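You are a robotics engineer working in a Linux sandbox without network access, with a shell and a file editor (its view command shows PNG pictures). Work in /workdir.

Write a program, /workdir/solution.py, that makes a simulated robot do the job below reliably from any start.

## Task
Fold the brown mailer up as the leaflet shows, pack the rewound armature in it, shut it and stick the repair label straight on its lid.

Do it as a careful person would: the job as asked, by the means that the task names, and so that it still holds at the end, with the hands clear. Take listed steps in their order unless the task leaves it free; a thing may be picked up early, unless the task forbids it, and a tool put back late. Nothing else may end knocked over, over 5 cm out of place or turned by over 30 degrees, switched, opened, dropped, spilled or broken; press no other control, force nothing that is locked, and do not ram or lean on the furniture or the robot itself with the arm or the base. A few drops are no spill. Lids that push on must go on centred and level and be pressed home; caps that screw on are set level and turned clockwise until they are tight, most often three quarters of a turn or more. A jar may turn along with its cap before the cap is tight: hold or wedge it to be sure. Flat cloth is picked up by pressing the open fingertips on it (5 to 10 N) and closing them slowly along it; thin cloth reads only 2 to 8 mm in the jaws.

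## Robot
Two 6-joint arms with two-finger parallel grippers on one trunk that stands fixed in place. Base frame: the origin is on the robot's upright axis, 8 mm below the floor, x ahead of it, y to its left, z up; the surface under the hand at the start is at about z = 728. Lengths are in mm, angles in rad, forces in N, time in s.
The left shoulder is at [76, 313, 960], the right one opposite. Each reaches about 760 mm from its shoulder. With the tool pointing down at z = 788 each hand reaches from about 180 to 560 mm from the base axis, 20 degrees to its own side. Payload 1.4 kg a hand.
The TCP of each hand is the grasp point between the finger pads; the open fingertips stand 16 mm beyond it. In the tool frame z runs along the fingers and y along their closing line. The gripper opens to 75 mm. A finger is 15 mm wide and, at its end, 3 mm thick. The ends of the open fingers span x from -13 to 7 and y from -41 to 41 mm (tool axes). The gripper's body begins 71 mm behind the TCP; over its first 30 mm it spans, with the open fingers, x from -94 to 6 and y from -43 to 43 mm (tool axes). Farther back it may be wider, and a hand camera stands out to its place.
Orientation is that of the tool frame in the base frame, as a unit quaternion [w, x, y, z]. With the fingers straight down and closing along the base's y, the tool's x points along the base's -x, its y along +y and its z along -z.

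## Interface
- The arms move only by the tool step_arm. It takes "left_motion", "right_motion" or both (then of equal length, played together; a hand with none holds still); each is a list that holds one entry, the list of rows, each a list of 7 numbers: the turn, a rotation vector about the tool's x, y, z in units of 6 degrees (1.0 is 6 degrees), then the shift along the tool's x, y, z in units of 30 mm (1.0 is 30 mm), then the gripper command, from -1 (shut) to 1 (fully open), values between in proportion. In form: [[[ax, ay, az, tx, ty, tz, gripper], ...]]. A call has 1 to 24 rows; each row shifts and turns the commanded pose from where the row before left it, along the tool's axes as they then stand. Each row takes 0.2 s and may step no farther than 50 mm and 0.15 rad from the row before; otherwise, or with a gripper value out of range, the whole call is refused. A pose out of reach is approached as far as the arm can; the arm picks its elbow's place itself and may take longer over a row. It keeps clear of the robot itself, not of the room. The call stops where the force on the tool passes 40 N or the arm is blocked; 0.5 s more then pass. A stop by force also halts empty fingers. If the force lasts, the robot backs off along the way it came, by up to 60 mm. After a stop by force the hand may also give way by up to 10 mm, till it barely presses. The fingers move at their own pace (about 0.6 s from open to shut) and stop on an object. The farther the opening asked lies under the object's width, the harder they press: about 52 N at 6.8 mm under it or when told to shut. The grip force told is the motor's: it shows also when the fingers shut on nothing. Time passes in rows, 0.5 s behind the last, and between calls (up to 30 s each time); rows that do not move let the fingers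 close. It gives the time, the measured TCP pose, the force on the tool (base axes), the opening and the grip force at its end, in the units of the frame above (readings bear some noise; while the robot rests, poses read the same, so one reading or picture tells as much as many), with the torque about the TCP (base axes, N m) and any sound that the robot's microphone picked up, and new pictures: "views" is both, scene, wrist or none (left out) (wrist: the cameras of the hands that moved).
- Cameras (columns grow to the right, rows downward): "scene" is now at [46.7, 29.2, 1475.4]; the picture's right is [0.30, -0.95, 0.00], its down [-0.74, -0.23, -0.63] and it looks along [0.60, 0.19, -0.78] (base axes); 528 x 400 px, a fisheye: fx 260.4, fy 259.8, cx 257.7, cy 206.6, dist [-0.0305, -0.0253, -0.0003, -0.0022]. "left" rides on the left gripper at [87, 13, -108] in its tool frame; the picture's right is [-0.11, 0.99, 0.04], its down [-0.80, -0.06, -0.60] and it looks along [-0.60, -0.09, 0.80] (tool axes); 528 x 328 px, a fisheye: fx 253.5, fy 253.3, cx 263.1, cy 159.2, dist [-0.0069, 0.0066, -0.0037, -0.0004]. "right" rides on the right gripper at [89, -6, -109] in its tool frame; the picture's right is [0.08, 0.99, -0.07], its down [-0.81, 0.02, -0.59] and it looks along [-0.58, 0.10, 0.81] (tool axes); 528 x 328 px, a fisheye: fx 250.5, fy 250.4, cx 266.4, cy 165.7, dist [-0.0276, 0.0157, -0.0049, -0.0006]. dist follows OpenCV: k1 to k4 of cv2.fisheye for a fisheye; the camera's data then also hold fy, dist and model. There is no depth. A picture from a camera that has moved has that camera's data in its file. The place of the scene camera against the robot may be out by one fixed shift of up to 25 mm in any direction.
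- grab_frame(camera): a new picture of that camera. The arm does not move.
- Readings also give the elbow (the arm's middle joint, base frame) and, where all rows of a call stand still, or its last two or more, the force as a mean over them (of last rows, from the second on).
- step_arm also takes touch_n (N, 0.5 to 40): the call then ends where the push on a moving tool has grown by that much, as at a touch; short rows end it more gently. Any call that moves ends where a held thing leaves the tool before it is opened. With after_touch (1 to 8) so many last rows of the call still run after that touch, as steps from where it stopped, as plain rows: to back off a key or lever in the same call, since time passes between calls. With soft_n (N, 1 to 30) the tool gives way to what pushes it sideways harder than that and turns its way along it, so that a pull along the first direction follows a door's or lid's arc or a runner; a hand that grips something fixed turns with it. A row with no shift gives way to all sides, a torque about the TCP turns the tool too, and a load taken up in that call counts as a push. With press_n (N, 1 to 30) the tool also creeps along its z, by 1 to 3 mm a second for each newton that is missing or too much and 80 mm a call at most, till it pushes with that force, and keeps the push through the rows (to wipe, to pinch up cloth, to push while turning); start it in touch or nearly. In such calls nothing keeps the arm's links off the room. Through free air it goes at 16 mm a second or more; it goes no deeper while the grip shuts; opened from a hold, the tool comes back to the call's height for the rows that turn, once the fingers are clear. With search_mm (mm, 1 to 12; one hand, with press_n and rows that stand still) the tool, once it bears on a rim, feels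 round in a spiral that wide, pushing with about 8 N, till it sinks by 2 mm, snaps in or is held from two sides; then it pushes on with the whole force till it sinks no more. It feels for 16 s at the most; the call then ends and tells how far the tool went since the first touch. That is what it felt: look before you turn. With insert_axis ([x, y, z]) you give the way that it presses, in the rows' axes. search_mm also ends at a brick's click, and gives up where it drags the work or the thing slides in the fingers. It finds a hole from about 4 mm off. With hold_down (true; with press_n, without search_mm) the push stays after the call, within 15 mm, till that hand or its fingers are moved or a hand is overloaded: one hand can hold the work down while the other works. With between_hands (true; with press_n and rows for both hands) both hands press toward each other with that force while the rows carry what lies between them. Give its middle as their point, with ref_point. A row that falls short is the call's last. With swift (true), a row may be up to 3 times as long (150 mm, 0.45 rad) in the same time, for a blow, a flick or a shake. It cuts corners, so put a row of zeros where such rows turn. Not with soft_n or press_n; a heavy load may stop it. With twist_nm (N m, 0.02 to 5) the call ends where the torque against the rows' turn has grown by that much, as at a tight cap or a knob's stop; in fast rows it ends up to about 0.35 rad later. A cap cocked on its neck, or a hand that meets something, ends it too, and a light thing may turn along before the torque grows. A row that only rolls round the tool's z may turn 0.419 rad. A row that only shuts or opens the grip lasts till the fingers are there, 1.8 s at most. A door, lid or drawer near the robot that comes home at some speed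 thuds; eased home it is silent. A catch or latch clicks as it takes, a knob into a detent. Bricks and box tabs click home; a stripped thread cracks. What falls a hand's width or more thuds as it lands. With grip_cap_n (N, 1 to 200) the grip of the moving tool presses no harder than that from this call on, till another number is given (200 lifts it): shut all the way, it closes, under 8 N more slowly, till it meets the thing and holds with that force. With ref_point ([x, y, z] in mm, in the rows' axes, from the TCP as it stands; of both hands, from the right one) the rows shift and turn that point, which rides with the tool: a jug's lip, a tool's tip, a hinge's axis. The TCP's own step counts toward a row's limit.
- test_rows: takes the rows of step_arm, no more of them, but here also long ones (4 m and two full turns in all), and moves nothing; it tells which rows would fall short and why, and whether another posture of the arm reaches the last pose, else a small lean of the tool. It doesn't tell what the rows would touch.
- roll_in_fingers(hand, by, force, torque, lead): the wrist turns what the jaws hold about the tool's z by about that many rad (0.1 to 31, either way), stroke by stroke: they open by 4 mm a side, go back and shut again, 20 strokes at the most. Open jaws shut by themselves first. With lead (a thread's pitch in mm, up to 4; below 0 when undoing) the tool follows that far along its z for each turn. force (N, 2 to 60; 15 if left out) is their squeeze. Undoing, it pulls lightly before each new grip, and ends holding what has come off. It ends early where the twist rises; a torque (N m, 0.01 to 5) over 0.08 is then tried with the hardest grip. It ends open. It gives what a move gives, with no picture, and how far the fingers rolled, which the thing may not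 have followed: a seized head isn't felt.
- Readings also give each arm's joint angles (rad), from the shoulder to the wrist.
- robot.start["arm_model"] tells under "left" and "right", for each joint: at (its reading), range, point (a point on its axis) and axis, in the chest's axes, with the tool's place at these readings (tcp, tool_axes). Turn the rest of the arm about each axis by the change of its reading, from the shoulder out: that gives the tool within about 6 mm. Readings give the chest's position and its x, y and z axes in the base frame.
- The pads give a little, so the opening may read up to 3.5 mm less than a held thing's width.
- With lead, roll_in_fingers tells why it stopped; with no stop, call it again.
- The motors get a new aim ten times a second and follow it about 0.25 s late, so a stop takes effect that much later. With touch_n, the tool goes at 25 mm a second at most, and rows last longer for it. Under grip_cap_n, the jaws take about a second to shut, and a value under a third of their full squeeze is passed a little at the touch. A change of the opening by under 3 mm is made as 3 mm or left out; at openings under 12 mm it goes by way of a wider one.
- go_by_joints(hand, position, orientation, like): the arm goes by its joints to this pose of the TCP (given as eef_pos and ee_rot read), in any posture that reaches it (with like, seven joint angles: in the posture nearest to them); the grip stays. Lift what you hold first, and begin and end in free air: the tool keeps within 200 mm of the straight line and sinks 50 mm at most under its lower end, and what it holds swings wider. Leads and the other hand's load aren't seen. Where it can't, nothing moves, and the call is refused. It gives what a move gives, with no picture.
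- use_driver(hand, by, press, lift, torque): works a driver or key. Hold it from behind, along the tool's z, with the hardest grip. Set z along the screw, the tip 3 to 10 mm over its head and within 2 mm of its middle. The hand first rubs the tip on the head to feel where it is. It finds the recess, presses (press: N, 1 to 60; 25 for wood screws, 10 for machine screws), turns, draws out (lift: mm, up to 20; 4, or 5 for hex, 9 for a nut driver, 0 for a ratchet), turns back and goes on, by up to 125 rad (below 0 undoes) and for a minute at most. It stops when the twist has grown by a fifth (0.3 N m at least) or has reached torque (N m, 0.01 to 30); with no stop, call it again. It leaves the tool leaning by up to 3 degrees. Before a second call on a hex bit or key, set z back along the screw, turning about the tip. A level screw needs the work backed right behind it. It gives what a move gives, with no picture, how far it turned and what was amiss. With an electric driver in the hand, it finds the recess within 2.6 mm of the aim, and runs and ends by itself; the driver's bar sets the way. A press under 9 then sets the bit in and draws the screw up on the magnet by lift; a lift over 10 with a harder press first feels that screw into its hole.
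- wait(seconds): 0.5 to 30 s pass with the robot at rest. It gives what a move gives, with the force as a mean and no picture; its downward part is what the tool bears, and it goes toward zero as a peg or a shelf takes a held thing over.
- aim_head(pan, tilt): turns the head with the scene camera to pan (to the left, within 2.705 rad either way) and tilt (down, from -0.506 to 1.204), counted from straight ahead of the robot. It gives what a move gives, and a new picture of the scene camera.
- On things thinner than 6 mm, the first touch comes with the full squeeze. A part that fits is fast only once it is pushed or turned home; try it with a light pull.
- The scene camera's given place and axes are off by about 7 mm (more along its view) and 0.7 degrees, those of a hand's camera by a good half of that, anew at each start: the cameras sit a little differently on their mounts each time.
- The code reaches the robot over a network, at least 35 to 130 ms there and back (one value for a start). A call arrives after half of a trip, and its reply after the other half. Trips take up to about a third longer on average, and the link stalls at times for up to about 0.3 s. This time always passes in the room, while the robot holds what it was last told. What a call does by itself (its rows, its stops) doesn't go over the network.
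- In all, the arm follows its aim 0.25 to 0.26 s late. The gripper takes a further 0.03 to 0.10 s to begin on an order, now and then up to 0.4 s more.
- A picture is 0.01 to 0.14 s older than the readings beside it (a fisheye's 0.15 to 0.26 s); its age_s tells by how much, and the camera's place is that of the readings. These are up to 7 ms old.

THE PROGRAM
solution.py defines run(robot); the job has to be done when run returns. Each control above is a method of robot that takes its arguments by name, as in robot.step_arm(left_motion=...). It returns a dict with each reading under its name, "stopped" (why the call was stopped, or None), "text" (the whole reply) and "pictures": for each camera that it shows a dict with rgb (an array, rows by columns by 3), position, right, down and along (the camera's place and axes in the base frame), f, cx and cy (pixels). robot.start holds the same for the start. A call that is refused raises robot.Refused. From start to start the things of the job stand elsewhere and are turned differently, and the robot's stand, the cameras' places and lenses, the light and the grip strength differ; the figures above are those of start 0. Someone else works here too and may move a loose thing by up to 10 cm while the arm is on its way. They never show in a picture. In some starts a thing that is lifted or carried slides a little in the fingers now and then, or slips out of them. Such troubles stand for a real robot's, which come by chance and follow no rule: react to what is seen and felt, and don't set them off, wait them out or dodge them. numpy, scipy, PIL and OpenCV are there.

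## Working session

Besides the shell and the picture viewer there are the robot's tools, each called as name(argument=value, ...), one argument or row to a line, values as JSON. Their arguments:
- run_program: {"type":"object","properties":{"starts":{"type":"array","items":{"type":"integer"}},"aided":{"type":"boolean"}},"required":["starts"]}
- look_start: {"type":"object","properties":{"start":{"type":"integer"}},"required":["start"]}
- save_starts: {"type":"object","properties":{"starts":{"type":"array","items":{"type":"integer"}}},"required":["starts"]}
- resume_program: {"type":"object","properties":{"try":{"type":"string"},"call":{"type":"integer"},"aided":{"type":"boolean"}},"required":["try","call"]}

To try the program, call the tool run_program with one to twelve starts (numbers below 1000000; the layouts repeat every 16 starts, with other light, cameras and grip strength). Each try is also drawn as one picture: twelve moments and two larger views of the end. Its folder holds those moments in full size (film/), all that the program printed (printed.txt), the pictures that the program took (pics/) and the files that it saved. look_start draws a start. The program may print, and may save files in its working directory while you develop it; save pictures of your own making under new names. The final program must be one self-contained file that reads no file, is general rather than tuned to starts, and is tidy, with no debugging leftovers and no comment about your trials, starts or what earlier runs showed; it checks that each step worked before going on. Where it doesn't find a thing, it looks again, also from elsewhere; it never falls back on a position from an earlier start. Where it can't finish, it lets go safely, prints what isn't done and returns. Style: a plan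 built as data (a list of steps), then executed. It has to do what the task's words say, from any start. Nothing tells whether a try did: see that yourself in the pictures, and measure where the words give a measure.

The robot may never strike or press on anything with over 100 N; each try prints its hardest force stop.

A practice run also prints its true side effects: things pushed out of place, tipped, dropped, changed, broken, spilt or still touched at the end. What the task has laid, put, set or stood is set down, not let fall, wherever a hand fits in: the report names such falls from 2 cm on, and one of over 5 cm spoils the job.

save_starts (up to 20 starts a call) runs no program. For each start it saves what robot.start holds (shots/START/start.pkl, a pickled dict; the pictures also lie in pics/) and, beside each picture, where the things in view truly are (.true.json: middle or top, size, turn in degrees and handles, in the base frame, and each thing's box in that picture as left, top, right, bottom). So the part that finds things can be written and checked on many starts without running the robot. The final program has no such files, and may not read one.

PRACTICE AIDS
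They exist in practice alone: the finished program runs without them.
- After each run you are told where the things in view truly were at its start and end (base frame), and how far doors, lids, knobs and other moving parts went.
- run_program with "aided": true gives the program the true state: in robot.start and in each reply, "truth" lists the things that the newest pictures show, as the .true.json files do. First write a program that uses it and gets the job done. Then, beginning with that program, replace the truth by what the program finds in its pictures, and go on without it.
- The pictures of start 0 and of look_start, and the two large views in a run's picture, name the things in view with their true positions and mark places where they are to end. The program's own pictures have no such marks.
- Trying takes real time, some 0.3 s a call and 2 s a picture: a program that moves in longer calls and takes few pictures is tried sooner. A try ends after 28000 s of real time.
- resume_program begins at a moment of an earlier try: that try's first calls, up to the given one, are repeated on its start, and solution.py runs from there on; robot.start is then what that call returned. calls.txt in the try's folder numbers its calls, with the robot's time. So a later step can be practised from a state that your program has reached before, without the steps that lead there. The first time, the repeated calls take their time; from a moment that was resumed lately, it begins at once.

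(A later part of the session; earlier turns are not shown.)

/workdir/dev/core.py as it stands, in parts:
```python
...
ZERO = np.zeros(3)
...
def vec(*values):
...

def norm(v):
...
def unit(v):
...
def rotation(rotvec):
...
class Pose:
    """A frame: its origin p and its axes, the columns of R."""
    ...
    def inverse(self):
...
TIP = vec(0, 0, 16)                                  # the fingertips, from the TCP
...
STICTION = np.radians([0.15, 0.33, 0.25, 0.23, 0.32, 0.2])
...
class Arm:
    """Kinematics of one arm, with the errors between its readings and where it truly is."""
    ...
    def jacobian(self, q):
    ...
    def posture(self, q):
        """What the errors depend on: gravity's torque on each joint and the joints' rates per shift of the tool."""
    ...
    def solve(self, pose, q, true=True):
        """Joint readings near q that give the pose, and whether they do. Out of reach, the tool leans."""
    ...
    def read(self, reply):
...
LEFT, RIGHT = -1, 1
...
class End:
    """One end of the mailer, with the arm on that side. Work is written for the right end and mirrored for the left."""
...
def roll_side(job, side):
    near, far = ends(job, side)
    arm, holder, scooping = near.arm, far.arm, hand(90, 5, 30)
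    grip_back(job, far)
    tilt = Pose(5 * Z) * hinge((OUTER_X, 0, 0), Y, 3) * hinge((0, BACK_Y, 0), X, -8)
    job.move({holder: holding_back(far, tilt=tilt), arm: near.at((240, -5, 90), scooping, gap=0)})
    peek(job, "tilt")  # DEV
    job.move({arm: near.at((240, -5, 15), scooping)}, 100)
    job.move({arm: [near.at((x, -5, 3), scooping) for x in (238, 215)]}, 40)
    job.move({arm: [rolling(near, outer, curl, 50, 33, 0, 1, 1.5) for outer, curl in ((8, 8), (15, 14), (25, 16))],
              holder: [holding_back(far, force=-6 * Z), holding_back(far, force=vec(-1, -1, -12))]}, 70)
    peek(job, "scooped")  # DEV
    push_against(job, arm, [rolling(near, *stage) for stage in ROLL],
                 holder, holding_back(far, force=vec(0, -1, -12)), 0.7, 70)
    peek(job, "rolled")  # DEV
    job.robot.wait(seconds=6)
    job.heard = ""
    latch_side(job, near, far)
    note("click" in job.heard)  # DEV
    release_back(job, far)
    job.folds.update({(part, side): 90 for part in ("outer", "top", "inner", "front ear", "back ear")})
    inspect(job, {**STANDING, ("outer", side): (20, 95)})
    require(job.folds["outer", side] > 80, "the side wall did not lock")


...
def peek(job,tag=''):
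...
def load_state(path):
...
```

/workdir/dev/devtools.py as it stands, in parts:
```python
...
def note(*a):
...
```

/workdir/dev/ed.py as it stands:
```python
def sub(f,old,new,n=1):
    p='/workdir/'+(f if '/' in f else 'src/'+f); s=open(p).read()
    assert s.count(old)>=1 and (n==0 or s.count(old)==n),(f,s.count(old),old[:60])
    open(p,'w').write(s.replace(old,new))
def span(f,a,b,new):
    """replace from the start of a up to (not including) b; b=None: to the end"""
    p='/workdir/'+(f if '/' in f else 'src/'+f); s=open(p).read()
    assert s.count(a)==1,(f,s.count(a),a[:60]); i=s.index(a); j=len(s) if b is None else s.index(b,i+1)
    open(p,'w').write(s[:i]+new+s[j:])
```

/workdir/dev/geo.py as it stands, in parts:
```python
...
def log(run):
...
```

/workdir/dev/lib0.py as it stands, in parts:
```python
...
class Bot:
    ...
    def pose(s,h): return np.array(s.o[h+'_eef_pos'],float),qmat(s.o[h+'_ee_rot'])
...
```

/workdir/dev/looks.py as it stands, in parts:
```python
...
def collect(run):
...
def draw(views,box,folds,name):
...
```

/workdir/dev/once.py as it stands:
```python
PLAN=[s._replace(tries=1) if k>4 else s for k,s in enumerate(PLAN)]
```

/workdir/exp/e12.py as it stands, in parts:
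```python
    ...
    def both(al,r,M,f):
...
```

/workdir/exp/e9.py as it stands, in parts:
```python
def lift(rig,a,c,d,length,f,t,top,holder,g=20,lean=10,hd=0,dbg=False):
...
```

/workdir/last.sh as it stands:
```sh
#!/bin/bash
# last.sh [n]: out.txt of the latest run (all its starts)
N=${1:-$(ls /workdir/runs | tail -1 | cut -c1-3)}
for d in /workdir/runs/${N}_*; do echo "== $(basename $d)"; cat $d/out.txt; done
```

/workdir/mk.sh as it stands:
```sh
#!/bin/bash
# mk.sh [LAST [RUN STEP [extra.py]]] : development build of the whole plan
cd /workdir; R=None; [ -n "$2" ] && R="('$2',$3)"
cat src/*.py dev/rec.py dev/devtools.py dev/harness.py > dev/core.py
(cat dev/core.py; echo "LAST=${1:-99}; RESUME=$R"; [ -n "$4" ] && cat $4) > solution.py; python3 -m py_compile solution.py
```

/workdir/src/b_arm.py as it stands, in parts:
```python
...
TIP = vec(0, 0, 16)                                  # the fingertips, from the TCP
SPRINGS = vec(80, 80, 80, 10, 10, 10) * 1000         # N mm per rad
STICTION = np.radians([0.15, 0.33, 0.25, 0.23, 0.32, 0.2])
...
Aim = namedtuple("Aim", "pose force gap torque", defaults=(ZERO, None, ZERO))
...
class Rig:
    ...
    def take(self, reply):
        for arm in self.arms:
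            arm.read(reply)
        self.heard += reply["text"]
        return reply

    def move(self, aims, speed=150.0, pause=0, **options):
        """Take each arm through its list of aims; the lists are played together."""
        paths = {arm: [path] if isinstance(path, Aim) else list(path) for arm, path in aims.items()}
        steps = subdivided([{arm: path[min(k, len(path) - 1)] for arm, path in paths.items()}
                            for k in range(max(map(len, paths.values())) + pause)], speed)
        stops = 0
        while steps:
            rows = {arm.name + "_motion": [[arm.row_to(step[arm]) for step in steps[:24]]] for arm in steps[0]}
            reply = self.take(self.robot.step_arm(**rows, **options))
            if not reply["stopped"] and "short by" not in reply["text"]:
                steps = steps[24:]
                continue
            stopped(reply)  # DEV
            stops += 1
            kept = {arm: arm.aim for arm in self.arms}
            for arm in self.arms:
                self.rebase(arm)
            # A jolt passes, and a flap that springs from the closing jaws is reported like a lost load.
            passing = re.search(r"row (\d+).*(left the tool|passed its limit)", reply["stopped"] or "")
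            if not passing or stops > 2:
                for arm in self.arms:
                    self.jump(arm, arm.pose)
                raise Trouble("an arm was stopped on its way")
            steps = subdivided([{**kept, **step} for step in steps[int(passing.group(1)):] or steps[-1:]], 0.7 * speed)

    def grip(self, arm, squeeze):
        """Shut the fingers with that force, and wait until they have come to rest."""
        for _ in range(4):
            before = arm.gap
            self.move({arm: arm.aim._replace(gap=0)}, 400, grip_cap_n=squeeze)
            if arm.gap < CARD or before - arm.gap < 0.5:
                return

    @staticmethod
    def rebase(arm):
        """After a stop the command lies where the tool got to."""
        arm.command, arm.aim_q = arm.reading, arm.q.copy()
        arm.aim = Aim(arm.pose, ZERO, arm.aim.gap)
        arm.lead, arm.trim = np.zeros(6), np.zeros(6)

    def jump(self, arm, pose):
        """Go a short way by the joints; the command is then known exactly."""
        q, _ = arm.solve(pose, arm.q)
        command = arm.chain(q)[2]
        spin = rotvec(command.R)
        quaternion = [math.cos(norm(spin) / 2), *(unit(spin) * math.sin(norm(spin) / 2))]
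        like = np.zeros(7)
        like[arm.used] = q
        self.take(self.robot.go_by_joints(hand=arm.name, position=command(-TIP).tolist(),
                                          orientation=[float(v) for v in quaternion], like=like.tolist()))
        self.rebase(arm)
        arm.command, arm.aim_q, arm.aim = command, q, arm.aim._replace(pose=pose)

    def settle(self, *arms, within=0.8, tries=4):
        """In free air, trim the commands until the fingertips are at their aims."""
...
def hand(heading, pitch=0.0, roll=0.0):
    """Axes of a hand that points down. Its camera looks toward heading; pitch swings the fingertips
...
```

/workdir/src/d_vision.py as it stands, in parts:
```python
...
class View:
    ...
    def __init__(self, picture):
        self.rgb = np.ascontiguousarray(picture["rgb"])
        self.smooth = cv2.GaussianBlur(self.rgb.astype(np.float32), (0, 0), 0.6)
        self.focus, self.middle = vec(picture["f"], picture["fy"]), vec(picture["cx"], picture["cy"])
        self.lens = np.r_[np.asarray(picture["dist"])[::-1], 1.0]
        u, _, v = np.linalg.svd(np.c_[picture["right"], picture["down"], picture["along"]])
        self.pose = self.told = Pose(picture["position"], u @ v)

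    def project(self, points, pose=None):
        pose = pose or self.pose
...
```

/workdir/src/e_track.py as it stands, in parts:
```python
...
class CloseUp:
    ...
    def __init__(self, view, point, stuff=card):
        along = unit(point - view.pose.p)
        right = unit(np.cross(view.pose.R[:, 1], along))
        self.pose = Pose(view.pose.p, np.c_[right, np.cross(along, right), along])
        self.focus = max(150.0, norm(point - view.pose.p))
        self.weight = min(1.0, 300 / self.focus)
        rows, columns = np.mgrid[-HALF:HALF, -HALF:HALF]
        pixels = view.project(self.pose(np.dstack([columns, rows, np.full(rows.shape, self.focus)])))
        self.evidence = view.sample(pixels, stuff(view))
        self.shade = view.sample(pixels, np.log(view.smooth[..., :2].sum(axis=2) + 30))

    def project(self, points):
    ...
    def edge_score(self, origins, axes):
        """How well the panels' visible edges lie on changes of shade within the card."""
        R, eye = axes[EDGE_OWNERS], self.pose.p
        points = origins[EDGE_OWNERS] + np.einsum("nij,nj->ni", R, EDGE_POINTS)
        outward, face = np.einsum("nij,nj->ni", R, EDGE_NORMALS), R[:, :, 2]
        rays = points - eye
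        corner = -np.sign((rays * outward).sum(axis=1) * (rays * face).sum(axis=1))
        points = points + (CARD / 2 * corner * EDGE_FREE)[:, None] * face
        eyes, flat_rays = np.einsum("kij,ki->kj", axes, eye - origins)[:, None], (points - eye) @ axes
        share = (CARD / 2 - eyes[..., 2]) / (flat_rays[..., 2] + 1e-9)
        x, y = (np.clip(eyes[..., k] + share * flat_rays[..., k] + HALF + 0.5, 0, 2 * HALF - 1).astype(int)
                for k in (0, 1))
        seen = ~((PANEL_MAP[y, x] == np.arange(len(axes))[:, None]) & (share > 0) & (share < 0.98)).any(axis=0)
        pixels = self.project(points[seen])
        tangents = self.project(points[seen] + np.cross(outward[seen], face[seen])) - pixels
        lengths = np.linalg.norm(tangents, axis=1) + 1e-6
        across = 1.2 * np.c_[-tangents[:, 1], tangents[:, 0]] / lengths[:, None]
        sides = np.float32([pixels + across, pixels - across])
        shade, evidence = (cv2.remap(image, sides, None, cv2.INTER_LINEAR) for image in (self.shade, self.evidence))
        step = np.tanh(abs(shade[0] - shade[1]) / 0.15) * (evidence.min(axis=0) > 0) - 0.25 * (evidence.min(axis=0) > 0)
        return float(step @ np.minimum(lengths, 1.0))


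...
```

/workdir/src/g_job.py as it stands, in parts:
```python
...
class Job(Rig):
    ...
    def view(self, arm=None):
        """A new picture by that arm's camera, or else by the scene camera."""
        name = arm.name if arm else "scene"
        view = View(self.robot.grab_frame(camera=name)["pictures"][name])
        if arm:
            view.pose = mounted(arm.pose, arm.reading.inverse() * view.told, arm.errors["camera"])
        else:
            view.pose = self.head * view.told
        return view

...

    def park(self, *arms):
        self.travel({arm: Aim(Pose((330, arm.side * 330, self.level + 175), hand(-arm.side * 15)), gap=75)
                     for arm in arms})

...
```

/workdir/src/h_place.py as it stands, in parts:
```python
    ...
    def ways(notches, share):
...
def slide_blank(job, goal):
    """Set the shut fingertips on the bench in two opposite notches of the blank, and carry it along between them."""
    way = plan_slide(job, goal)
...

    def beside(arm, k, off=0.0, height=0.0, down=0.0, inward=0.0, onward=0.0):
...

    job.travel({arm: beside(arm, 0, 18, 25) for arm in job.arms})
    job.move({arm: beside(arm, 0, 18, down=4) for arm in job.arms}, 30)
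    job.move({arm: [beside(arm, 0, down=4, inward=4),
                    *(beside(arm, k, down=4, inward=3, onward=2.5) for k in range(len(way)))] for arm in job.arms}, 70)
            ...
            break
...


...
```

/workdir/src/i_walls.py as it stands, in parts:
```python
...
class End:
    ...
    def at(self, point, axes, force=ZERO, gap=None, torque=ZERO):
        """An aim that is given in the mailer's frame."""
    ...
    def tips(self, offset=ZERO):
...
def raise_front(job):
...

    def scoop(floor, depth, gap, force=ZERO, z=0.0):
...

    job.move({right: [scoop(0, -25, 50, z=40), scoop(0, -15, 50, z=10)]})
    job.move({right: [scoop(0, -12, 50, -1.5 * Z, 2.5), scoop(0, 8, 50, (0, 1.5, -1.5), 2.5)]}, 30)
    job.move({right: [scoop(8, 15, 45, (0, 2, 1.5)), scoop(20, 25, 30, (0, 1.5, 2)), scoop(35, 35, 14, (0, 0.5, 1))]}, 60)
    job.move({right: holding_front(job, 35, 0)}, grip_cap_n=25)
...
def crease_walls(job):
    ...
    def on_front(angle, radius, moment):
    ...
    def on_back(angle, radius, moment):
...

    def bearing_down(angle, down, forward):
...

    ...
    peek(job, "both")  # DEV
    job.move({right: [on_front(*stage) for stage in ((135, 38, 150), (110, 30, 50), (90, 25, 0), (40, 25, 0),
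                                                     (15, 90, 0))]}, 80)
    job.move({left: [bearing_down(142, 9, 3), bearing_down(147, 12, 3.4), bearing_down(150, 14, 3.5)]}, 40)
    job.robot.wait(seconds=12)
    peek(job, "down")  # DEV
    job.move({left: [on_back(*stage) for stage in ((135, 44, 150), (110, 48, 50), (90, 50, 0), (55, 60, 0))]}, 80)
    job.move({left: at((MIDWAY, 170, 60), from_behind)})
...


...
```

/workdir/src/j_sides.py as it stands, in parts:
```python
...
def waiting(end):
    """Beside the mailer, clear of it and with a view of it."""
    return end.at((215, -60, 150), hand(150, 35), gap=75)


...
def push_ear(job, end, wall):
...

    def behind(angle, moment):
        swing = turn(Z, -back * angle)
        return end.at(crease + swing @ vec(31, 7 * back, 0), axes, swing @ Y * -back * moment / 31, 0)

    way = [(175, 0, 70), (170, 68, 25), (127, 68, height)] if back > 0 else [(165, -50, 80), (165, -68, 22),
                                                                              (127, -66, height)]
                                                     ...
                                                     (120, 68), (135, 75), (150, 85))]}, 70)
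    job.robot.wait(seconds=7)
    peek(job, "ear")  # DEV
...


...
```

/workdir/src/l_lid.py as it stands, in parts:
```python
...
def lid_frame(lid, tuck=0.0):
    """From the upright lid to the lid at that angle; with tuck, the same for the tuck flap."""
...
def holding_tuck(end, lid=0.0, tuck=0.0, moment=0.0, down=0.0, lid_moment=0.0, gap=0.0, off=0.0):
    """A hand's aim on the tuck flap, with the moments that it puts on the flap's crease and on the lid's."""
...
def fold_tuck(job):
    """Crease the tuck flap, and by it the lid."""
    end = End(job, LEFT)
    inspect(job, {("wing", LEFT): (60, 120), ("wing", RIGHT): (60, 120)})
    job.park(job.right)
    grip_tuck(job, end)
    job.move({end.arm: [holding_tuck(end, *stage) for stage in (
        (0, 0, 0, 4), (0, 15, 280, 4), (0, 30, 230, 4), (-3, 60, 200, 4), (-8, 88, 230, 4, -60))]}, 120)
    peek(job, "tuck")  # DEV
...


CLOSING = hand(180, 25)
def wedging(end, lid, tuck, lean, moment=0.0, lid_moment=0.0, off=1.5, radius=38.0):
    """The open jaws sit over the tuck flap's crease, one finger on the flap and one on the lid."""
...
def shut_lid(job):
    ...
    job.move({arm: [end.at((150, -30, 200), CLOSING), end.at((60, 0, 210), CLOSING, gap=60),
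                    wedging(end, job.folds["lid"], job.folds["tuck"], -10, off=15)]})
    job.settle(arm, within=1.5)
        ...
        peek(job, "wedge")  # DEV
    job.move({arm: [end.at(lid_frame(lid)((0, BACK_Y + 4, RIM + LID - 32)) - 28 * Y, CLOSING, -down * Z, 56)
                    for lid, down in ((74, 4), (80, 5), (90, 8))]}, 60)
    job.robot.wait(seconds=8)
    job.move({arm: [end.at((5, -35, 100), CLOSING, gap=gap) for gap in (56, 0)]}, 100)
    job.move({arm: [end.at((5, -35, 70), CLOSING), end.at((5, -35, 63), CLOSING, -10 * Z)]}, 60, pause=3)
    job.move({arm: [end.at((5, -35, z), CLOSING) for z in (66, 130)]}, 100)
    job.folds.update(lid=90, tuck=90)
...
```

View /workdir/tmp/l.png

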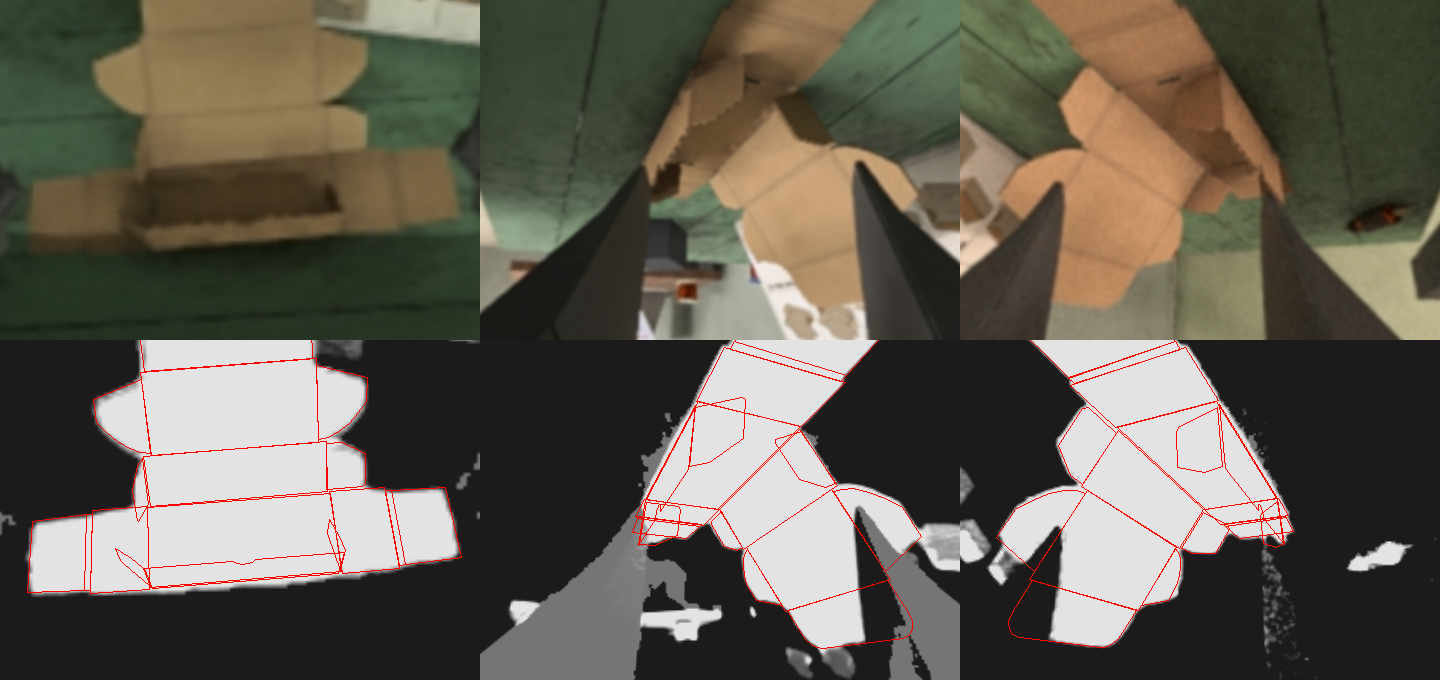

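```bash
cd /workdir
cat > tmp/e.py <<'E'
import sys; sys.path.insert(0,'dev')
from ed import *
# vision
sub('d_vision.py','''        self.pose = self.told = Pose(picture["position"], u @ v)
''','''        self.pose = self.told = Pose(picture["position"], u @ v)
        self.fingers = []
''')
sub('g_job.py','''arm.errors["camera"])
        else''','''arm.errors["camera"])
            view.fingers = [arm.pose((FINGER + Y * arm.gap / 2) * (1, side, 1)) for side in (1, -1)]
        else''')
sub('b_arm.py','SPRINGS =','''FINGER = np.array([(x, y, z) for z, xs, ys in ((3, (-14, 8), (-2, 6)), (-87, (-94, 8), (-2, 34))) for x in xs for y in ys])
SPRINGS =''')
sub('e_track.py','''        self.shade =''','''        for corners in view.fingers:
            hidden = cv2.convexHull(np.int32(np.clip(self.project(corners), -9999, 9999)))
            cv2.fillConvexPoly(self.evidence, hidden, 0)
        self.inner = np.float32(ndimage.minimum_filter(self.evidence, 7) > 0)
        self.shade =''')
span('e_track.py','        shade, evidence = (','        return float(step','''        shade, inner = (cv2.remap(image, sides, None, cv2.INTER_LINEAR) for image in (self.shade, self.inner))
        step = (np.tanh(abs(shade[0] - shade[1]) / 0.15) - 0.25) * inner.min(axis=0)
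''')
sub('j_sides.py','end.at((215, -60, 150), hand(150, 35), gap=75)','end.at((195, 10, 150), hand(180, 35), gap=75)')
# touch helper
sub('g_job.py','    def park(self','''    def touch_down(self, aims, force=2.5):
        """Lower arms onto the bench at their aims; gives for each how far above its aim it came to rest."""
        self.move({arm: aim._replace(force=-force * Z) for arm, aim in aims.items()}, 30)
        return {arm: float(np.clip(arm.pose.p[2] - aim.pose.p[2], -8, 8)) for arm, aim in aims.items()}

    def park(self''')
sub('h_place.py','''    job.move({arm: beside(arm, 0, 18, down=4) for arm in job.arms}, 30)
''','''    for arm, rise in job.touch_down({arm: beside(arm, 0, 18) for arm in job.arms}, 4).items():
        ways[arm] = ways[arm] + rise * Z
''')
span('i_walls.py','    job.move({right: [scoop(0, -12, 50, -1.5','    job.move({right: [scoop(8','''    bench = 2.5 + job.touch_down({right: scoop(0, -15, 50, z=2.5)})[right]
    job.move({right: scoop(0, -15, 50, z=bench + 4)})
    job.settle(right, within=1.5)
    job.move({right: scoop(0, 9, 50, z=bench + 4)}, 60)
    note("bench", bench, job.box.inverse()(right.pose.p - right.aim.pose.p + job.box.p))  # DEV
''')
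# back wall with a stop
span('i_walls.py','    job.move({right: [on_front(*stage) for stage in ((135, 38, 150)','    job.robot.wait(seconds=12)','''    stop = on_front(90, 9, 0)._replace(force=job.box.R @ Y * 2.5)
    job.move({right: [*(on_front(*stage) for stage in ((135, 38, 150), (110, 25, 50), (90, 12, 0))), stop]}, 80)
    job.move({left: [bearing_down(142, 9, 3.3), bearing_down(147, 12, 3.8), bearing_down(150, 14, 4)]}, 40)
''')
sub('i_walls.py','''    job.move({left: [on_back(*stage) for stage in ((135, 44, 150), (110, 48, 50), (90, 50, 0), (55, 60, 0))]}, 80)''',
'''    job.move({left: [on_back(*stage) for stage in ((135, 44, 150), (110, 48, 50), (90, 50, 0), (55, 60, 0))],
              right: [on_front(90, 9, 0), on_front(90, 9, 0), on_front(30, 25, 0), on_front(15, 90, 0)]}, 80)''')
# ears
span('j_sides.py','    way = [(175, 0, 70)','    job.robot.wait(seconds=7)','''    way = [(180, 20 * back, 80), (172, 62 * back + 10, 25)]
    job.move({end.arm: [*(end.at(point, axes, gap=0) for point in way), behind(-30, 0, 58)]})
    for stage in ((-45, 0), (-20, 0), (10, 50), (25, 60), (45, 30), (70, 40), (95, 55), (120, 68), (135, 75), (150, 85)):
        job.move({end.arm: behind(*stage)}, 70)
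        peek(job, f"{end.tips().round()}{job.box.inverse()(end.arm.aim.pose.p).round()}")  # DEV
''')
sub('j_sides.py','def behind(angle, moment):','def behind(angle, moment, radius=31.0):')
sub('j_sides.py','vec(31, 7 * back, 0), axes, swing @ Y * -back * moment / 31','vec(radius, 7 * back, 0), axes, swing @ Y * -back * moment / radius')
E
python3 tmp/e.py && ./mk.sh 9 087_start23 6 dev/once.py
```

```text
(no output)
```

resume_program(
  try="087_start23",
  call=119,
  aided=true,
)

```text
start 23: the program ran to its end; ended at 309 s after 144 calls; force stops 1, the hardest at 40 N; side effects: none; picture: runs/088_start23/film.png
truly, at the start (base frame, mm): brown mailer middle [335.0, 4.0, 724.0], turned -75.0 degrees; rewound armature middle [213.0, 337.0, 741.0], turned 52.0 degrees; brown mailer inside top [339.0, 5.0, 726.0], turned -75.0 degrees; repair label middle [413.0, -435.0, 798.0], turned -54.0 degrees; brown mailer left back ear middle [378.0, 134.0, 724.0], turned to 0.0 degrees (shut 90.0, open 0.0); brown mailer left wall top middle [294.0, 160.0, 724.0], turned to -0.0 degrees (shut 90.0, open 0.0); brown mailer left outer wall middle [302.0, 128.0, 724.0], turned to -0.0 degrees (shut 90.0, open 0.0); brown mailer left inner wall middle [286.0, 191.0, 724.0], turned to -0.0 degrees (shut 90.0, open 0.0); brown mailer left lid wing middle [453.0, 147.0, 724.0], turned to 0.0 degrees (shut 90.0, open 0.0); brown mailer right inner wall middle [383.0, -182.0, 724.0], turned to -0.0 degrees (shut 90.0, open 0.0); brown mailer right wall top middle [375.0, -151.0, 724.0], turned to -0.0 degrees (shut 90.0, open 0.0); brown mailer left front ear middle [234.0, 97.0, 724.0], turned to -0.0 degrees (shut 90.0, open 0.0); brown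 mailer right outer wall middle [367.0, -119.0, 724.0], turned to -0.0 degrees (shut 90.0, open 0.0); brown mailer back wall middle [408.0, 24.0, 724.0], turned to -0.0 degrees (shut 90.0, open 0.0); brown mailer right front ear middle [292.0, -126.0, 724.0], turned to -0.0 degrees (shut 90.0, open 0.0); brown mailer lid middle [480.0, 42.0, 724.0], turned to -0.0 degrees (shut 90.0, open 0.0)
truly, at the end (base frame, mm): brown mailer middle [391.0, 3.0, 724.0], turned -85.0 degrees; rewound armature middle [213.0, 337.0, 741.0], turned 52.0 degrees; brown mailer inside top [395.0, 4.0, 726.0], turned -85.0 degrees; repair label middle [413.0, -435.0, 798.0], turned -54.0 degrees; brown mailer right lid wing middle [476.0, -98.0, 824.0], turned to 0.1 degrees (shut 90.0, open 0.0); brown mailer left lid wing middle [456.0, 118.0, 824.0], turned to 0.3 degrees (shut 90.0, open 0.0); brown mailer left inner wall middle [374.0, 195.0, 725.0], turned to -0.1 degrees (shut 90.0, open 0.0); brown mailer right inner wall middle [408.0, -189.0, 726.0], turned to -0.0 degrees (shut 90.0, open 0.0); brown mailer left wall top middle [377.0, 163.0, 725.0], turned to 0.1 degrees (shut 90.0, open 0.0); brown mailer right wall top middle [405.0, -157.0, 725.0], turned to 0.2 degrees (shut 90.0, open 0.0); brown mailer right back ear middle [458.0, -106.0, 750.0], turned to -9.7 degrees (shut 90.0, open 0.0); brown mailer left front ear middle [353.0, 99.0, 754.0], turned to 77.7 degrees (shut 90.0, open 0.0); brown mailer right front ear middle [351.0, -116.0, 752.0], turned to -4.1 degrees (shut 90.0, open 0.0); brown mailer left back ear middle [417.0, 100.0, 757.0], turned to 91.0 degrees (shut 90.0, open 0.0); brown mailer left outer wall middle [380.0, 131.0, 725.0], turned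 to 0.0 degrees (shut 90.0, open 0.0); brown mailer right outer wall middle [402.0, -124.0, 725.0], turned to 0.6 degrees (shut 90.0, open 0.0)
truly, parts that move: brown mailer left back ear turns from 90 (shut) to 0 (open) degrees: 0 at the start, -23.3 to 153.7 on the way, 91 at the end; brown mailer left wall top turns from 90 (shut) to 0 (open) degrees: -0 at the start, -1.4 to 0.1 on the way, 0.1 at the end; brown mailer left outer wall turns from 90 (shut) to 0 (open) degrees: -0 at the start, -0 to 1 on the way, 0 at the end; brown mailer left inner wall turns from 90 (shut) to 0 (open) degrees: -0 at the start, -0.4 to -0 on the way, -0.1 at the end; brown mailer left lid wing turns from 90 (shut) to 0 (open) degrees: 0 at the start, 0 to 0.3 on the way, 0.3 at the end; brown mailer right inner wall turns from 90 (shut) to 0 (open) degrees: -0 at the start, -0 to -0 on the way, -0 at the end; brown mailer right wall top turns from 90 (shut) to 0 (open) degrees: -0 at the start, -0 to 0.2 on the way, 0.2 at the end; brown mailer left front ear turns from 90 (shut) to 0 (open) degrees: -0 at the start, -16.5 to 132.3 on the way, 77.7 at the end
```

```bash
cd /workdir && ./last.sh
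```

```text
== 088_start23
 .under err 2,2,0 B=22 F=142 Lfe=-12 Rfe=-12 |  .both err 3,1,0 B=137 Lfe=-16 Rfe=-16 |  .down err 3,1,0 B=146 F=89 Lbe=-23 Lfe=-4 Rbe=-23 |  look err 3,1,0 B=87 F=85 Lbe=-10(0) Rbe=-10(0) Rfe=-4(0) | #144 6:crease_walls (340, -56, -12) err 3,1,0 | 
#156 7:turn_to_face (389, 3, -84) err 3,6,0 B=83 F=80 | 
 look err 0,2,-0 Rbe=-10(0) |  .[122. -75. 3.][-112. -76. 14.] err 0,2,-0 |  .[128. -67. 4.][-122. -66. 14.] err 0,2,-0 |  .[132. -46. 7.][-127. -50. 14.] err 0,2,-0 Lfe=17 |  .[130. -37. 8.][-126. -42. 14.] err 0,2,-0 Lfe=28 |  .[127. -31. 8.][-122. -32. 14.] err 0,2,-0 Lfe=39 |  .[119. -18. 7.][-112. -22. 14.] err 0,2,-0 Lfe=52 |  .[104. -11. 9.][-99. -17. 14.] err 0,2,-0 F=75 Lfe=76 |  .[89. -14. 8.][-86. -19. 14.] err 0,2,-0 F=71 Lfe=99 |  .[82. -18. 7.][-78. -22. 14.] err 0,2,-0 F=67 Lfe=114 |  .[75. -24. 7.][-72. -27. 14.] err 0,2,-0 F=60 Lfe=132 |  .ear err 0,2,-0 |  .[120. 83. 10.][-112. 75. 14.] err 0,2,-0 F=69 Lfe=78 |  .[128. 71. 8.][-122. 65. 14.] err 0,2,-0 Lbe=-3 |  .[129. 48. 8.][-127. 50. 14.] err 0,2,-0 Lbe=18 |  .[128. 40. 9.][-126. 41. 14.] err 0,2,-0 Lbe=28 |  .[126. 36. 10.][-122. 31. 14.] err 0,2,-0 Lbe=34 |  .[116. 27. 10.][-112. 21. 14.] err 0,2,-0 Lbe=56 |  .[103. 22. 11.][-99. 17. 14.] err 0,2,-0 Lbe=83 |  .[88. 26. 12.][-86. 18. 14.] err 0,2,-0 Lbe=113 |  .[83. 29. 11.][-78. 21. 14.] err 0,2,-0 B=77 Lbe=133 |  .[81. 36. 8.][-72. 27. 14.] err 0,3,-0 B=74 Lbe=154 |  .ear err 0,3,-0 |  look F=86 Lbe=91(99) Rbe=-10(0) | UNR push_ear:1305l(16, 0, 'plate') UNR push_ear:1307l(15, 0, 'plate') #263 8:fold_ears (391, 3, -85) | 
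cpu 10.8 | 
```

```bash
cd /workdir && cat > dev/droop.py <<'E'
import sys; sys.path.insert(0,'/workdir/dev')
from core import *
from geo import log
np.set_printoptions(precision=2,suppress=True,linewidth=200)
def data(run,name):
    L=log(run); a=Arm(name,L[0][2]); cmd=a.reading*Pose(-TIP); qc=a.q; lead=np.zeros(6); out=[]
    n4,n5=(load_state(f'/workdir/runs/{run}/state{k}.pkl')[1] for k in(4,5))
    for i,(n,kw,o,tag) in enumerate(L[:n5]):
        if n=='go_by_joints' and kw['hand']==name:
            w,*xyz=kw['orientation']; cmd=Pose(kw['position'],rotation(unit(xyz)*2*math.atan2(norm(xyz),w)))
        if n=='step_arm' and o['stopped']: a.read(o); cmd=a.reading*Pose(-TIP); continue
        if n=='step_arm' and name+'_motion' in kw:
            for r in kw[name+'_motion'][0]:
                cmd=cmd*Pose(vec(*r[3:6])*30,rotation(vec(*r[:3])*math.radians(6))); q=a.solve(cmd*Pose(TIP),qc,true=False)[0]
                lead=np.clip(lead+(q-qc)/STICTION,-1,1); qc=q
            a.read(o)
            if i<26 or i>n4: out.append((qc-a.q,lead,a.posture(a.q)[0],a.q,a.jacobian(a.q)))
    return [np.array(v) for v in zip(*out)]
if __name__=='__main__':
  for run in sys.argv[1:]:
    for name in('left','right'):
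        e,l,t,q,J=data(run,name); e=np.degrees(e); co=[]; res=[]
        for j in range(6):
            A=np.c_[l[:,j],t[:,j]]; c=np.linalg.lstsq(A,e[:,j],rcond=1e-3)[0]; co.append(c); res.append(e[:,j]-A@c)
        co=np.array(co); res=np.array(res).T
        tip=lambda r:np.einsum('nij,nj->ni',J[:,3:],np.radians(r))
        print(run[-2:],name[0],'stic',co[:,0],'droop',co[:,1]*SPRINGS/57300,'sd',res.std(0),'tip now',tip(e-l*np.degrees(STICTION)).mean(0).round(1),tip(e-l*np.degrees(STICTION)).std(0).round(1),'fit',tip(res).std(0).round(1))
E
python3 dev/droop.py 087_start16 087_start21 087_start23
```

```text
16 l stic [0.09 0.38 0.33 0.35 0.28 0.23] droop [ 0.    0.02 -0.09  0.04  0.03  0.29] sd [0.13 0.2  0.25 0.21 0.16 0.15] tip now [ 1.  -0.2  0.6] [0.7 0.6 0.5] fit [0.8 0.6 0.5]
16 r stic [0.11 0.49 0.35 0.18 0.28 0.23] droop [ 0.    0.01 -0.02  0.    0.11  0.64] sd [0.11 0.29 0.49 0.39 0.11 0.18] tip now [-0.   0.2 -0.4] [0.8 0.8 1.3] fit [1.  0.9 0.9]
21 l stic [0.11 0.98 0.39 1.38 0.66 0.65] droop [ 0.   -0.03 -0.24  0.88  0.74 12.04] sd [0.23 0.92 0.91 2.12 0.57 0.8 ] tip now [-3.4  4.7  0.6] [3.2 3.2 3.8] fit [4.4 3.9 5.7]
21 r stic [0.1  0.43 0.22 0.37 0.29 0.17] droop [ 0.   -0.01 -0.02  0.16  0.09  1.  ] sd [0.13 0.27 0.21 0.34 0.22 0.2 ] tip now [-1.2 -0.9 -0.3] [1.4 0.9 1.1] fit [1.4 0.8 1.3]
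23 l stic [0.17 0.37 0.16 0.13 0.29 0.22] droop [ 0.    0.01  0.02 -0.04  0.01  1.4 ] sd [0.24 0.32 0.33 0.3  0.16 0.26] tip now [-0.4 -0.1 -0.6] [1.1 1.3 1.4] fit [1.1 1.4 1.5]
23 r stic [0.17 0.31 0.25 0.16 0.31 0.29] droop [ 0.    0.02  0.01 -0.04  0.01  2.49] sd [0.15 0.3  0.62 0.5  0.15 0.21] tip now [-0.1 -0.2 -0.9] [1.1 1.1 1.8] fit [1.1 1.1 1.8]
```

```bash
cd /workdir
cat > tmp/e.py <<'E'
import sys; sys.path.insert(0,'dev')
from ed import *
sub('b_arm.py','''                self.rebase(arm)
            # A jolt''','''                self.jump(arm, arm.pose)
            # A jolt''')
sub('b_arm.py','''                for arm in self.arms:
                    self.jump(arm, arm.pose)
                raise''','''                raise''')
span('b_arm.py','    @staticmethod\n    def rebase','    def jump','')
sub('b_arm.py','''        self.rebase(arm)
        arm.command, arm.aim_q, arm.aim = command, q, arm.aim._replace(pose=pose)
''','''        arm.command, arm.aim_q, arm.aim = command, q, Aim(pose, ZERO, arm.aim.gap)
        arm.lead, arm.trim = np.zeros(6), np.zeros(6)
''')
span('j_sides.py','    for stage in ((-45, 0)','    job.robot.wait(seconds=7)','''    job.move({end.arm: [behind(*stage) for stage in ((-45, 0), (-20, 0), (10, 50), (25, 60), (45, 30), (70, 40),
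                                                     (95, 55), (120, 68), (135, 75), (150, 85))]}, 70)
''')
span('l_lid.py','''    job.park(job.right)
    job.move({arm: [end.at((150, -30, 200), CLOSING)''','    job.move({arm: [end.at(lid_frame(lid)','''    stop = [End(job, RIGHT).at(point, hand(90, 0, 50), push * -Y, 0)
            for *point, push in ((190, 75, 60, 0), (120, 72, 16, 0), (45, 68, 14, 0), (45, 55, 14, 0), (45, 55, 14, 2))]
    job.move({job.right: stop[:4], arm: [end.at((150, -30, 200), CLOSING), end.at((60, 0, 210), CLOSING, gap=60),
                                         wedging(end, job.folds["lid"], job.folds["tuck"], -5, off=15)]})
    job.settle(arm, within=1.5)
    for stages in ([(job.folds["lid"], job.folds["tuck"], -5), (30, 56, 0, 60, 60)], [(38, 72, 6, 120, 120)],
                   [(40, 90, 10, 180, 150)], [(40, 105, 12, 220, 150), (40, 120, 12, 250, 150)],
                   [(50, 118, 20, 170, 200)],
                   [(62, 117, 28, 170, 250), (72, 117, 33, 170, 300)]):
        job.move({arm: [wedging(end, *stage) for stage in stages], job.right: stop[3 + (stages[-1][0] == 40)]}, 60)
        peek(job, f"wedge {(job.box.R.T @ (arm.pose.p - arm.aim.pose.p)).round()}")  # DEV
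''')
sub('l_lid.py','''    job.move({arm: [end.at((5, -35, z), CLOSING) for z in (66, 130)]}, 100)''','''    job.move({arm: [end.at((5, -35, z), CLOSING) for z in (66, 130)], job.right: stop[2::-1]}, 100)''')
E
python3 tmp/e.py && ./mk.sh 99 087_start16 16 dev/once.py
```

```text
(no output)
```

resume_program(
  try="087_start16",
  call=408,
  aided=true,
)

```text
start 16: the program ran to its end; ended at 694 s after 44 calls; force stops 0; side effects: none; picture: runs/089_start16/film.png
truly, at the start (base frame, mm): brown mailer middle [391.0, 82.0, 729.0], turned 83.0 degrees; rewound armature middle [510.0, 301.0, 746.0], turned -170.0 degrees; brown mailer inside top [387.0, 83.0, 731.0], turned 83.0 degrees; repair label middle [393.0, -305.0, 803.0], turned -73.0 degrees; brown mailer left back ear middle [302.0, -22.0, 729.0], turned to 0.0 degrees (shut 90.0, open 0.0); brown mailer left lid wing middle [228.0, -6.0, 729.0], turned to 0.0 degrees (shut 90.0, open 0.0); brown mailer left wall top middle [370.0, -77.0, 729.0], turned to -0.0 degrees (shut 90.0, open 0.0); brown mailer left inner wall middle [366.0, -109.0, 729.0], turned to -0.0 degrees (shut 90.0, open 0.0); brown mailer left outer wall middle [374.0, -44.0, 729.0], turned to -0.0 degrees (shut 90.0, open 0.0); brown mailer back wall middle [315.0, 92.0, 729.0], turned to -0.0 degrees (shut 90.0, open 0.0); brown mailer lid middle [241.0, 102.0, 729.0], turned to -0.0 degrees (shut 90.0, open 0.0); brown mailer left front ear middle [450.0, -41.0, 729.0], turned to -0.0 degrees (shut 90.0, open 0.0); brown mailer tuck flap middle [171.0, 111.0, 729.0], turned to -0.0 degrees (shut 90.0, open 0.0); label feeder middle [441.0, -290.0, 765.0], turned -73.0 degrees; brown mailer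 front wall middle [466.0, 73.0, 729.0], turned to -0.0 degrees (shut 90.0, open 0.0); brown mailer right lid wing middle [256.0, 209.0, 729.0], turned to 0.0 degrees (shut 90.0, open 0.0)
truly, at the end (base frame, mm): brown mailer middle [421.0, 117.0, 729.0], turned -92.0 degrees; rewound armature middle [415.0, 114.0, 749.0], turned 89.0 degrees; repair label middle [393.0, -305.0, 803.0], turned -73.0 degrees; label feeder middle [441.0, -290.0, 765.0], turned -73.0 degrees; brown mailer left lid wing middle [420.0, 205.0, 797.0], turned to 88.9 degrees (shut 90.0, open 0.0); brown mailer left wall top middle [424.0, 212.0, 788.0], turned to 94.3 degrees (shut 90.0, open 0.0); brown mailer left outer wall middle [424.0, 216.0, 759.0], turned to 89.6 degrees (shut 90.0, open 0.0); brown mailer left inner wall middle [424.0, 208.0, 759.0], turned to 85.0 degrees (shut 90.0, open 0.0); brown mailer tuck flap middle [368.0, 119.0, 837.0], turned to 44.8 degrees (shut 90.0, open 0.0); brown mailer lid middle [430.0, 117.0, 815.0], turned to 52.7 degrees (shut 90.0, open 0.0); brown mailer front wall middle [375.0, 119.0, 759.0], turned to 90.7 degrees (shut 90.0, open 0.0); brown mailer right lid wing middle [415.0, 31.0, 797.0], turned to 91.7 degrees (shut 90.0, open 0.0); brown mailer right wall top middle [418.0, 22.0, 788.0], turned to 94.6 degrees (shut 90.0, open 0.0); brown mailer right inner wall middle [418.0, 26.0, 759.0], turned to 84.7 degrees (shut 90.0, open 0.0); brown mailer right outer wall middle [417.0, 19.0, 759.0], turned to 89.6 degrees (shut 90.0, open 0.0); winding wire reel middle [641.0, -589.0, 765.0], turned -173.0 degrees
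truly, parts that move: brown mailer left back ear turns from 90 (shut) to 0 (open) degrees: 0 at the start, -21.3 to 156.5 on the way, 89.4 at the end; brown mailer left lid wing turns from 90 (shut) to 0 (open) degrees: 0 at the start, -1.3 to 171.6 on the way, 88.9 at the end; brown mailer left wall top turns from 90 (shut) to 0 (open) degrees: -0 at the start, -1.5 to 98.5 on the way, 94.3 at the end; brown mailer left inner wall turns from 90 (shut) to 0 (open) degrees: -0 at the start, -1.4 to 110.6 on the way, 85 at the end; brown mailer left outer wall turns from 90 (shut) to 0 (open) degrees: -0 at the start, -0 to 90.5 on the way, 89.6 at the end; brown mailer back wall turns from 90 (shut) to 0 (open) degrees: -0 at the start, -0 to 145.5 on the way, 91.1 at the end; brown mailer lid turns from 90 (shut) to 0 (open) degrees: -0 at the start, -2 to 86.6 on the way, 52.7 at the end; brown mailer left front ear turns from 90 (shut) to 0 (open) degrees: -0 at the start, -15.5 to 171 on the way, 89.4 at the end
```

```bash
cd /workdir && ./last.sh; cat exp/e31.py exp/e32.py
```

```text
== 089_start16
 look B=91 Lbe=89 Lfe=89 Li=85(90) Lw=89 Lo=90 Lt=94(90) lid=23 Rbe=89 Rfe=89 Ri=85(90) Rw=92(96) Ro=90 Rt=95(90) tuck=39(35) |  .wedge [-1. -4. -3.] F=90 lid=34 tuck=53 |  .wedge [-2. -6. -5.] lid=47 tuck=58 |  .wedge [-3. -15. -8.] lid=55 tuck=63 |  .wedge [-5. -28. -15.] lid=70 tuck=55 |  .wedge [-6. -22. -15.] lid=79 |  .wedge [-1. -10. -5.] err 7,14,-6 lid=84 tuck=62 |  look err -2,1,1 lid=53 tuck=45(90) | shut the lid: the lid did not stay shut
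#452 16:shut_lid (421, 117, -92) err -2,1,1 | 
cpu 6.4 | def lab(rig,tag='',cams=('scene',)):
    T=truth(rig,cams,tag,True)[2]; t=T.get('repair label')
    if t: note(' label',rig.box.inverse()(t['centre']),t['yaw']-rig.box.yaw,t['tilt'],np.array(t['foot_top_z'])-rig.box.p[2],rig.right.push(),rig.right.gap)
    return t
def run(robot):
    rig=resume(robot,'y6'); L,R=rig.arms
    rig.robot.aim_head(pan=-0.2,tilt=1.1); upd(rig,'',('scene',))
    rig.move({L:Aim(Pose((330,310,890),hand(-10)),gap=0),R:[AT(rig,(70,-65,110),hand(110),gap=0),AT(rig,(70,-65,20),hand(110))]})
    rig.move({R:[AT(rig,(70,-50,20),hand(110)),AT(rig,(85,3,20),hand(110)),AT(rig,(90,-10,20),hand(110)),AT(rig,(90,-10,130),hand(110))]},70); upd(rig,'turned',('scene',))
    F=flat_pose(413,-435,798.3,36); y=-24; inc=50
    def G(F,inc,up=0,gap=0,r=8,dz=0,dx=0,spin=0):
        d=vec(-cos(inc),0,sin(inc)); return Aim(F*Pose(vec(-11+dx,y,dz)+r*d,hand(-90,0,90-inc)@turn(Z,spin)),F.R@(up*Z),gap)
    def A(th,gap,off=0,dz=0):
        d=vec(-cos(inc),0,sin(inc)); n=vec(sin(inc),0,cos(inc))
        return Aim(F*Pose(vec(-11-22*cos(th),y,22*sin(th)+dz)-14*d+(gap/2-off)*n,hand(-90,0,90-inc)),ZERO,gap)
    at=lambda:(F.inverse()*R.pose).p
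    rig.move({R:[A(0,60,5,70),A(0,60,5,35)]}); rig.settle(R); rig.move({R:A(0,60,5)},60); rig.settle(R)
    rig.move({R:[A(0,55),A(15,42),A(30,28),A(50,0)]},40,grip_cap_n=200,pause=2); z0=at()[2]
    rig.move({R:[G(F,inc,5),G(F,inc,5,spin=-8,dz=3)]},30); note(at())
    rig.move({R:G(F,inc,dz=90)},70); lab(rig,'up'); mark(rig,'w3')
    if DRY: rig.box=flat_pose(415,15,722.6,-68)
    T=rig.box*flat_pose(20,1.5,61,90); inc=35
    lay=lambda b,dz=0,**k:G(T,inc,dx=44-44*cos(b),dz=44*sin(b)+dz,**k)
    rig.move({R:[lay(40,70),lay(40,15)]}); rig.settle(R); lab(rig,'above')
    P=lambda x,y,z=0,f=0:Aim(T*Pose((x,y,z),hand(-60,15)),vec(0,0,-f),0)
    rig.move({L:P(30,60,70)}); lab(rig,'look',('left',))
    rig.move({R:[lay(b) for b in (40,30,20,10,2)]},40); lab(rig,'laid',('left','scene'))
    rig.move({L:[P(8,0,20)]}); rig.move({L:[P(8,0),P(8,0,0,6)]},40,pause=2); note(where(rig,L)); lab(rig,'tack',('left','scene')); mark(rig,'w4')
    rig.move({R:[lay(2,gap=12),lay(2,gap=12,r=40)]},40); lab(rig,'out',('left','scene'))
    rig.move({R:[lay(2,60,gap=12,r=60),Aim(Pose((330,-310,890),hand(10)),gap=60)]})
    rig.move({L:P(8,0,12)})
    for x,y_ in ((0,-23),(-22,-23),(-22,0),(-22,23),(0,23),(22,23),(22,0),(22,-23)):
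        rig.move({L:[P(x,y_,12),P(x,y_),P(x,y_,0,6),P(x,y_,0,6),P(x,y_,0,6),P(x,y_,12)]},70)
    rig.move({L:P(30,60,70)}); lab(rig,'done',('left','scene'))
def lab(rig,tag='',cams=('scene',)):
    T=truth(rig,cams,tag,True)[2]; t=T.get('repair label')
    if t: note(' label',rig.box.inverse()(t['centre']),t['yaw']-rig.box.yaw,t['tilt'],np.array(t['foot_top_z'])-rig.box.p[2],rig.right.push(),rig.right.gap)
    return t
def run(robot):
    rig=resume(robot,'w3'); L,R=rig.arms
    F=flat_pose(413,-435,798.3,36); y=-24; inc=50
    def G(F,inc,up=0,gap=0,r=8,dz=0,dx=0,spin=0):
        d=vec(-cos(inc),0,sin(inc)); return Aim(F*Pose(vec(-11+dx,y,dz)+r*d,hand(-90,0,90-inc)@turn(Z,spin)),F.R@(up*Z),gap)
    def A(th,gap,off=0,dz=0):
        d=vec(-cos(inc),0,sin(inc)); n=vec(sin(inc),0,cos(inc))
        return Aim(F*Pose(vec(-11-22*cos(th),y,22*sin(th)+dz)-14*d+(gap/2-off)*n,hand(-90,0,90-inc)),ZERO,gap)
    at=lambda:(F.inverse()*R.pose).p
    upd(rig)
    if DRY: rig.box=flat_pose(438,15,722.6,-81)
    H=hand(40,15)
    rig.move({L:[AT(rig,(-75,65,110),H,gap=0),AT(rig,(-75,65,20),H)]})
    rig.move({L:[AT(rig,(-75,50,20),H),AT(rig,(-85,-5,20),H),AT(rig,(-88,8,20),H),AT(rig,(-88,8,130),H)]},70); upd(rig,'turned')
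    if DRY: rig.box=flat_pose(415,15,722.6,-68)
    T=rig.box*flat_pose(20,1.5,61,90); inc=35
    lay=lambda b,dz=0,**k:G(T,inc,dx=44-44*cos(b),dz=44*sin(b)+dz,**k)
    rig.move({R:[lay(40,70),lay(40,15)]}); rig.settle(R); lab(rig,'above')
    P=lambda x,y,z=0,f=0:Aim(T*Pose((x,y,z),hand(-60,15)),vec(0,0,-f),0)
    rig.move({L:P(30,60,70)}); lab(rig,'look',('left',))
    rig.move({R:[lay(b) for b in (40,30,20,10,2)]},40); lab(rig,'laid',('left','scene'))
    rig.move({L:[P(8,0,20)]}); rig.move({L:[P(8,0),P(8,0,0,6)]},40,pause=2); note(where(rig,L)); lab(rig,'tack',('left','scene')); mark(rig,'w4')
    rig.move({R:[lay(2,gap=12),lay(2,gap=12,r=40)]},40); lab(rig,'out',('left','scene'))
    rig.move({R:[lay(2,60,gap=12,r=60),Aim(Pose((330,-310,890),hand(10)),gap=60)]})
    rig.move({L:P(8,0,12)})
    for x,y_ in ((0,-23),(-22,-23),(-22,0),(-22,23),(0,23),(22,23),(22,0),(22,-23)):
        rig.move({L:[P(x,y_,12),P(x,y_),P(x,y_,0,6),P(x,y_,0,6),P(x,y_,0,6),P(x,y_,12)]},70)
    rig.move({L:P(30,60,70)}); lab(rig,'done',('left','scene'))
```

```bash
cd /workdir
cat > tmp/e.py <<'E'
import sys; sys.path.insert(0,'dev')
from ed import *
span('l_lid.py','''    job.move({end.arm: [holding_tuck(end, *stage) for stage in (
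        (0, 65, 80''','\n\nCLOSING','''    job.move({end.arm: [holding_tuck(end, 0, 50, down=2), holding_tuck(end, 0, 48, gap=30)]}, grip_cap_n=200)
    job.move({end.arm: [holding_tuck(end, 0, 48, gap=30, off=90), end.at((150, -30, 200), hand(180, 30))]})
    job.folds.update(tuck=44)
''')
sub('l_lid.py','''    """Crease the tuck flap, and by it the lid."""
''','')
span('l_lid.py','    for stages in ([(job.folds["lid"]','        peek(job, f"wedge','''    for stages in ([(job.folds["lid"], job.folds["tuck"], -12), (3, 65, -12, 90, 120)], [(5, 85, -12, 180, 150)],
                   [(4, 105, -14, 230, 80), (4, 122, -14, 260, 60)], [(15, 121, -8, 230, 280)],
                   [(35, 120, 6, 200, 170), (50, 118, 20, 170, 200)],
                   [(62, 117, 28, 170, 250), (72, 117, 33, 170, 300)]):
        job.move({arm: [wedging(end, *stage) for stage in stages]}, 60)
''')
sub('l_lid.py','job.folds["tuck"], -5, off=15','job.folds["tuck"], -10, off=15')
sub('l_lid.py','''    job.robot.wait(seconds=8)
''','''    job.robot.wait(seconds=8)
    peek(job, f"pressed {'click' in job.heard}")  # DEV
''')
sub('l_lid.py','''    stop = [End''','''    job.heard = ""
    stop = [End''')
E
python3 tmp/e.py && ./mk.sh 99 087_start16 15 dev/once.py
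```

```text
(no output)
```

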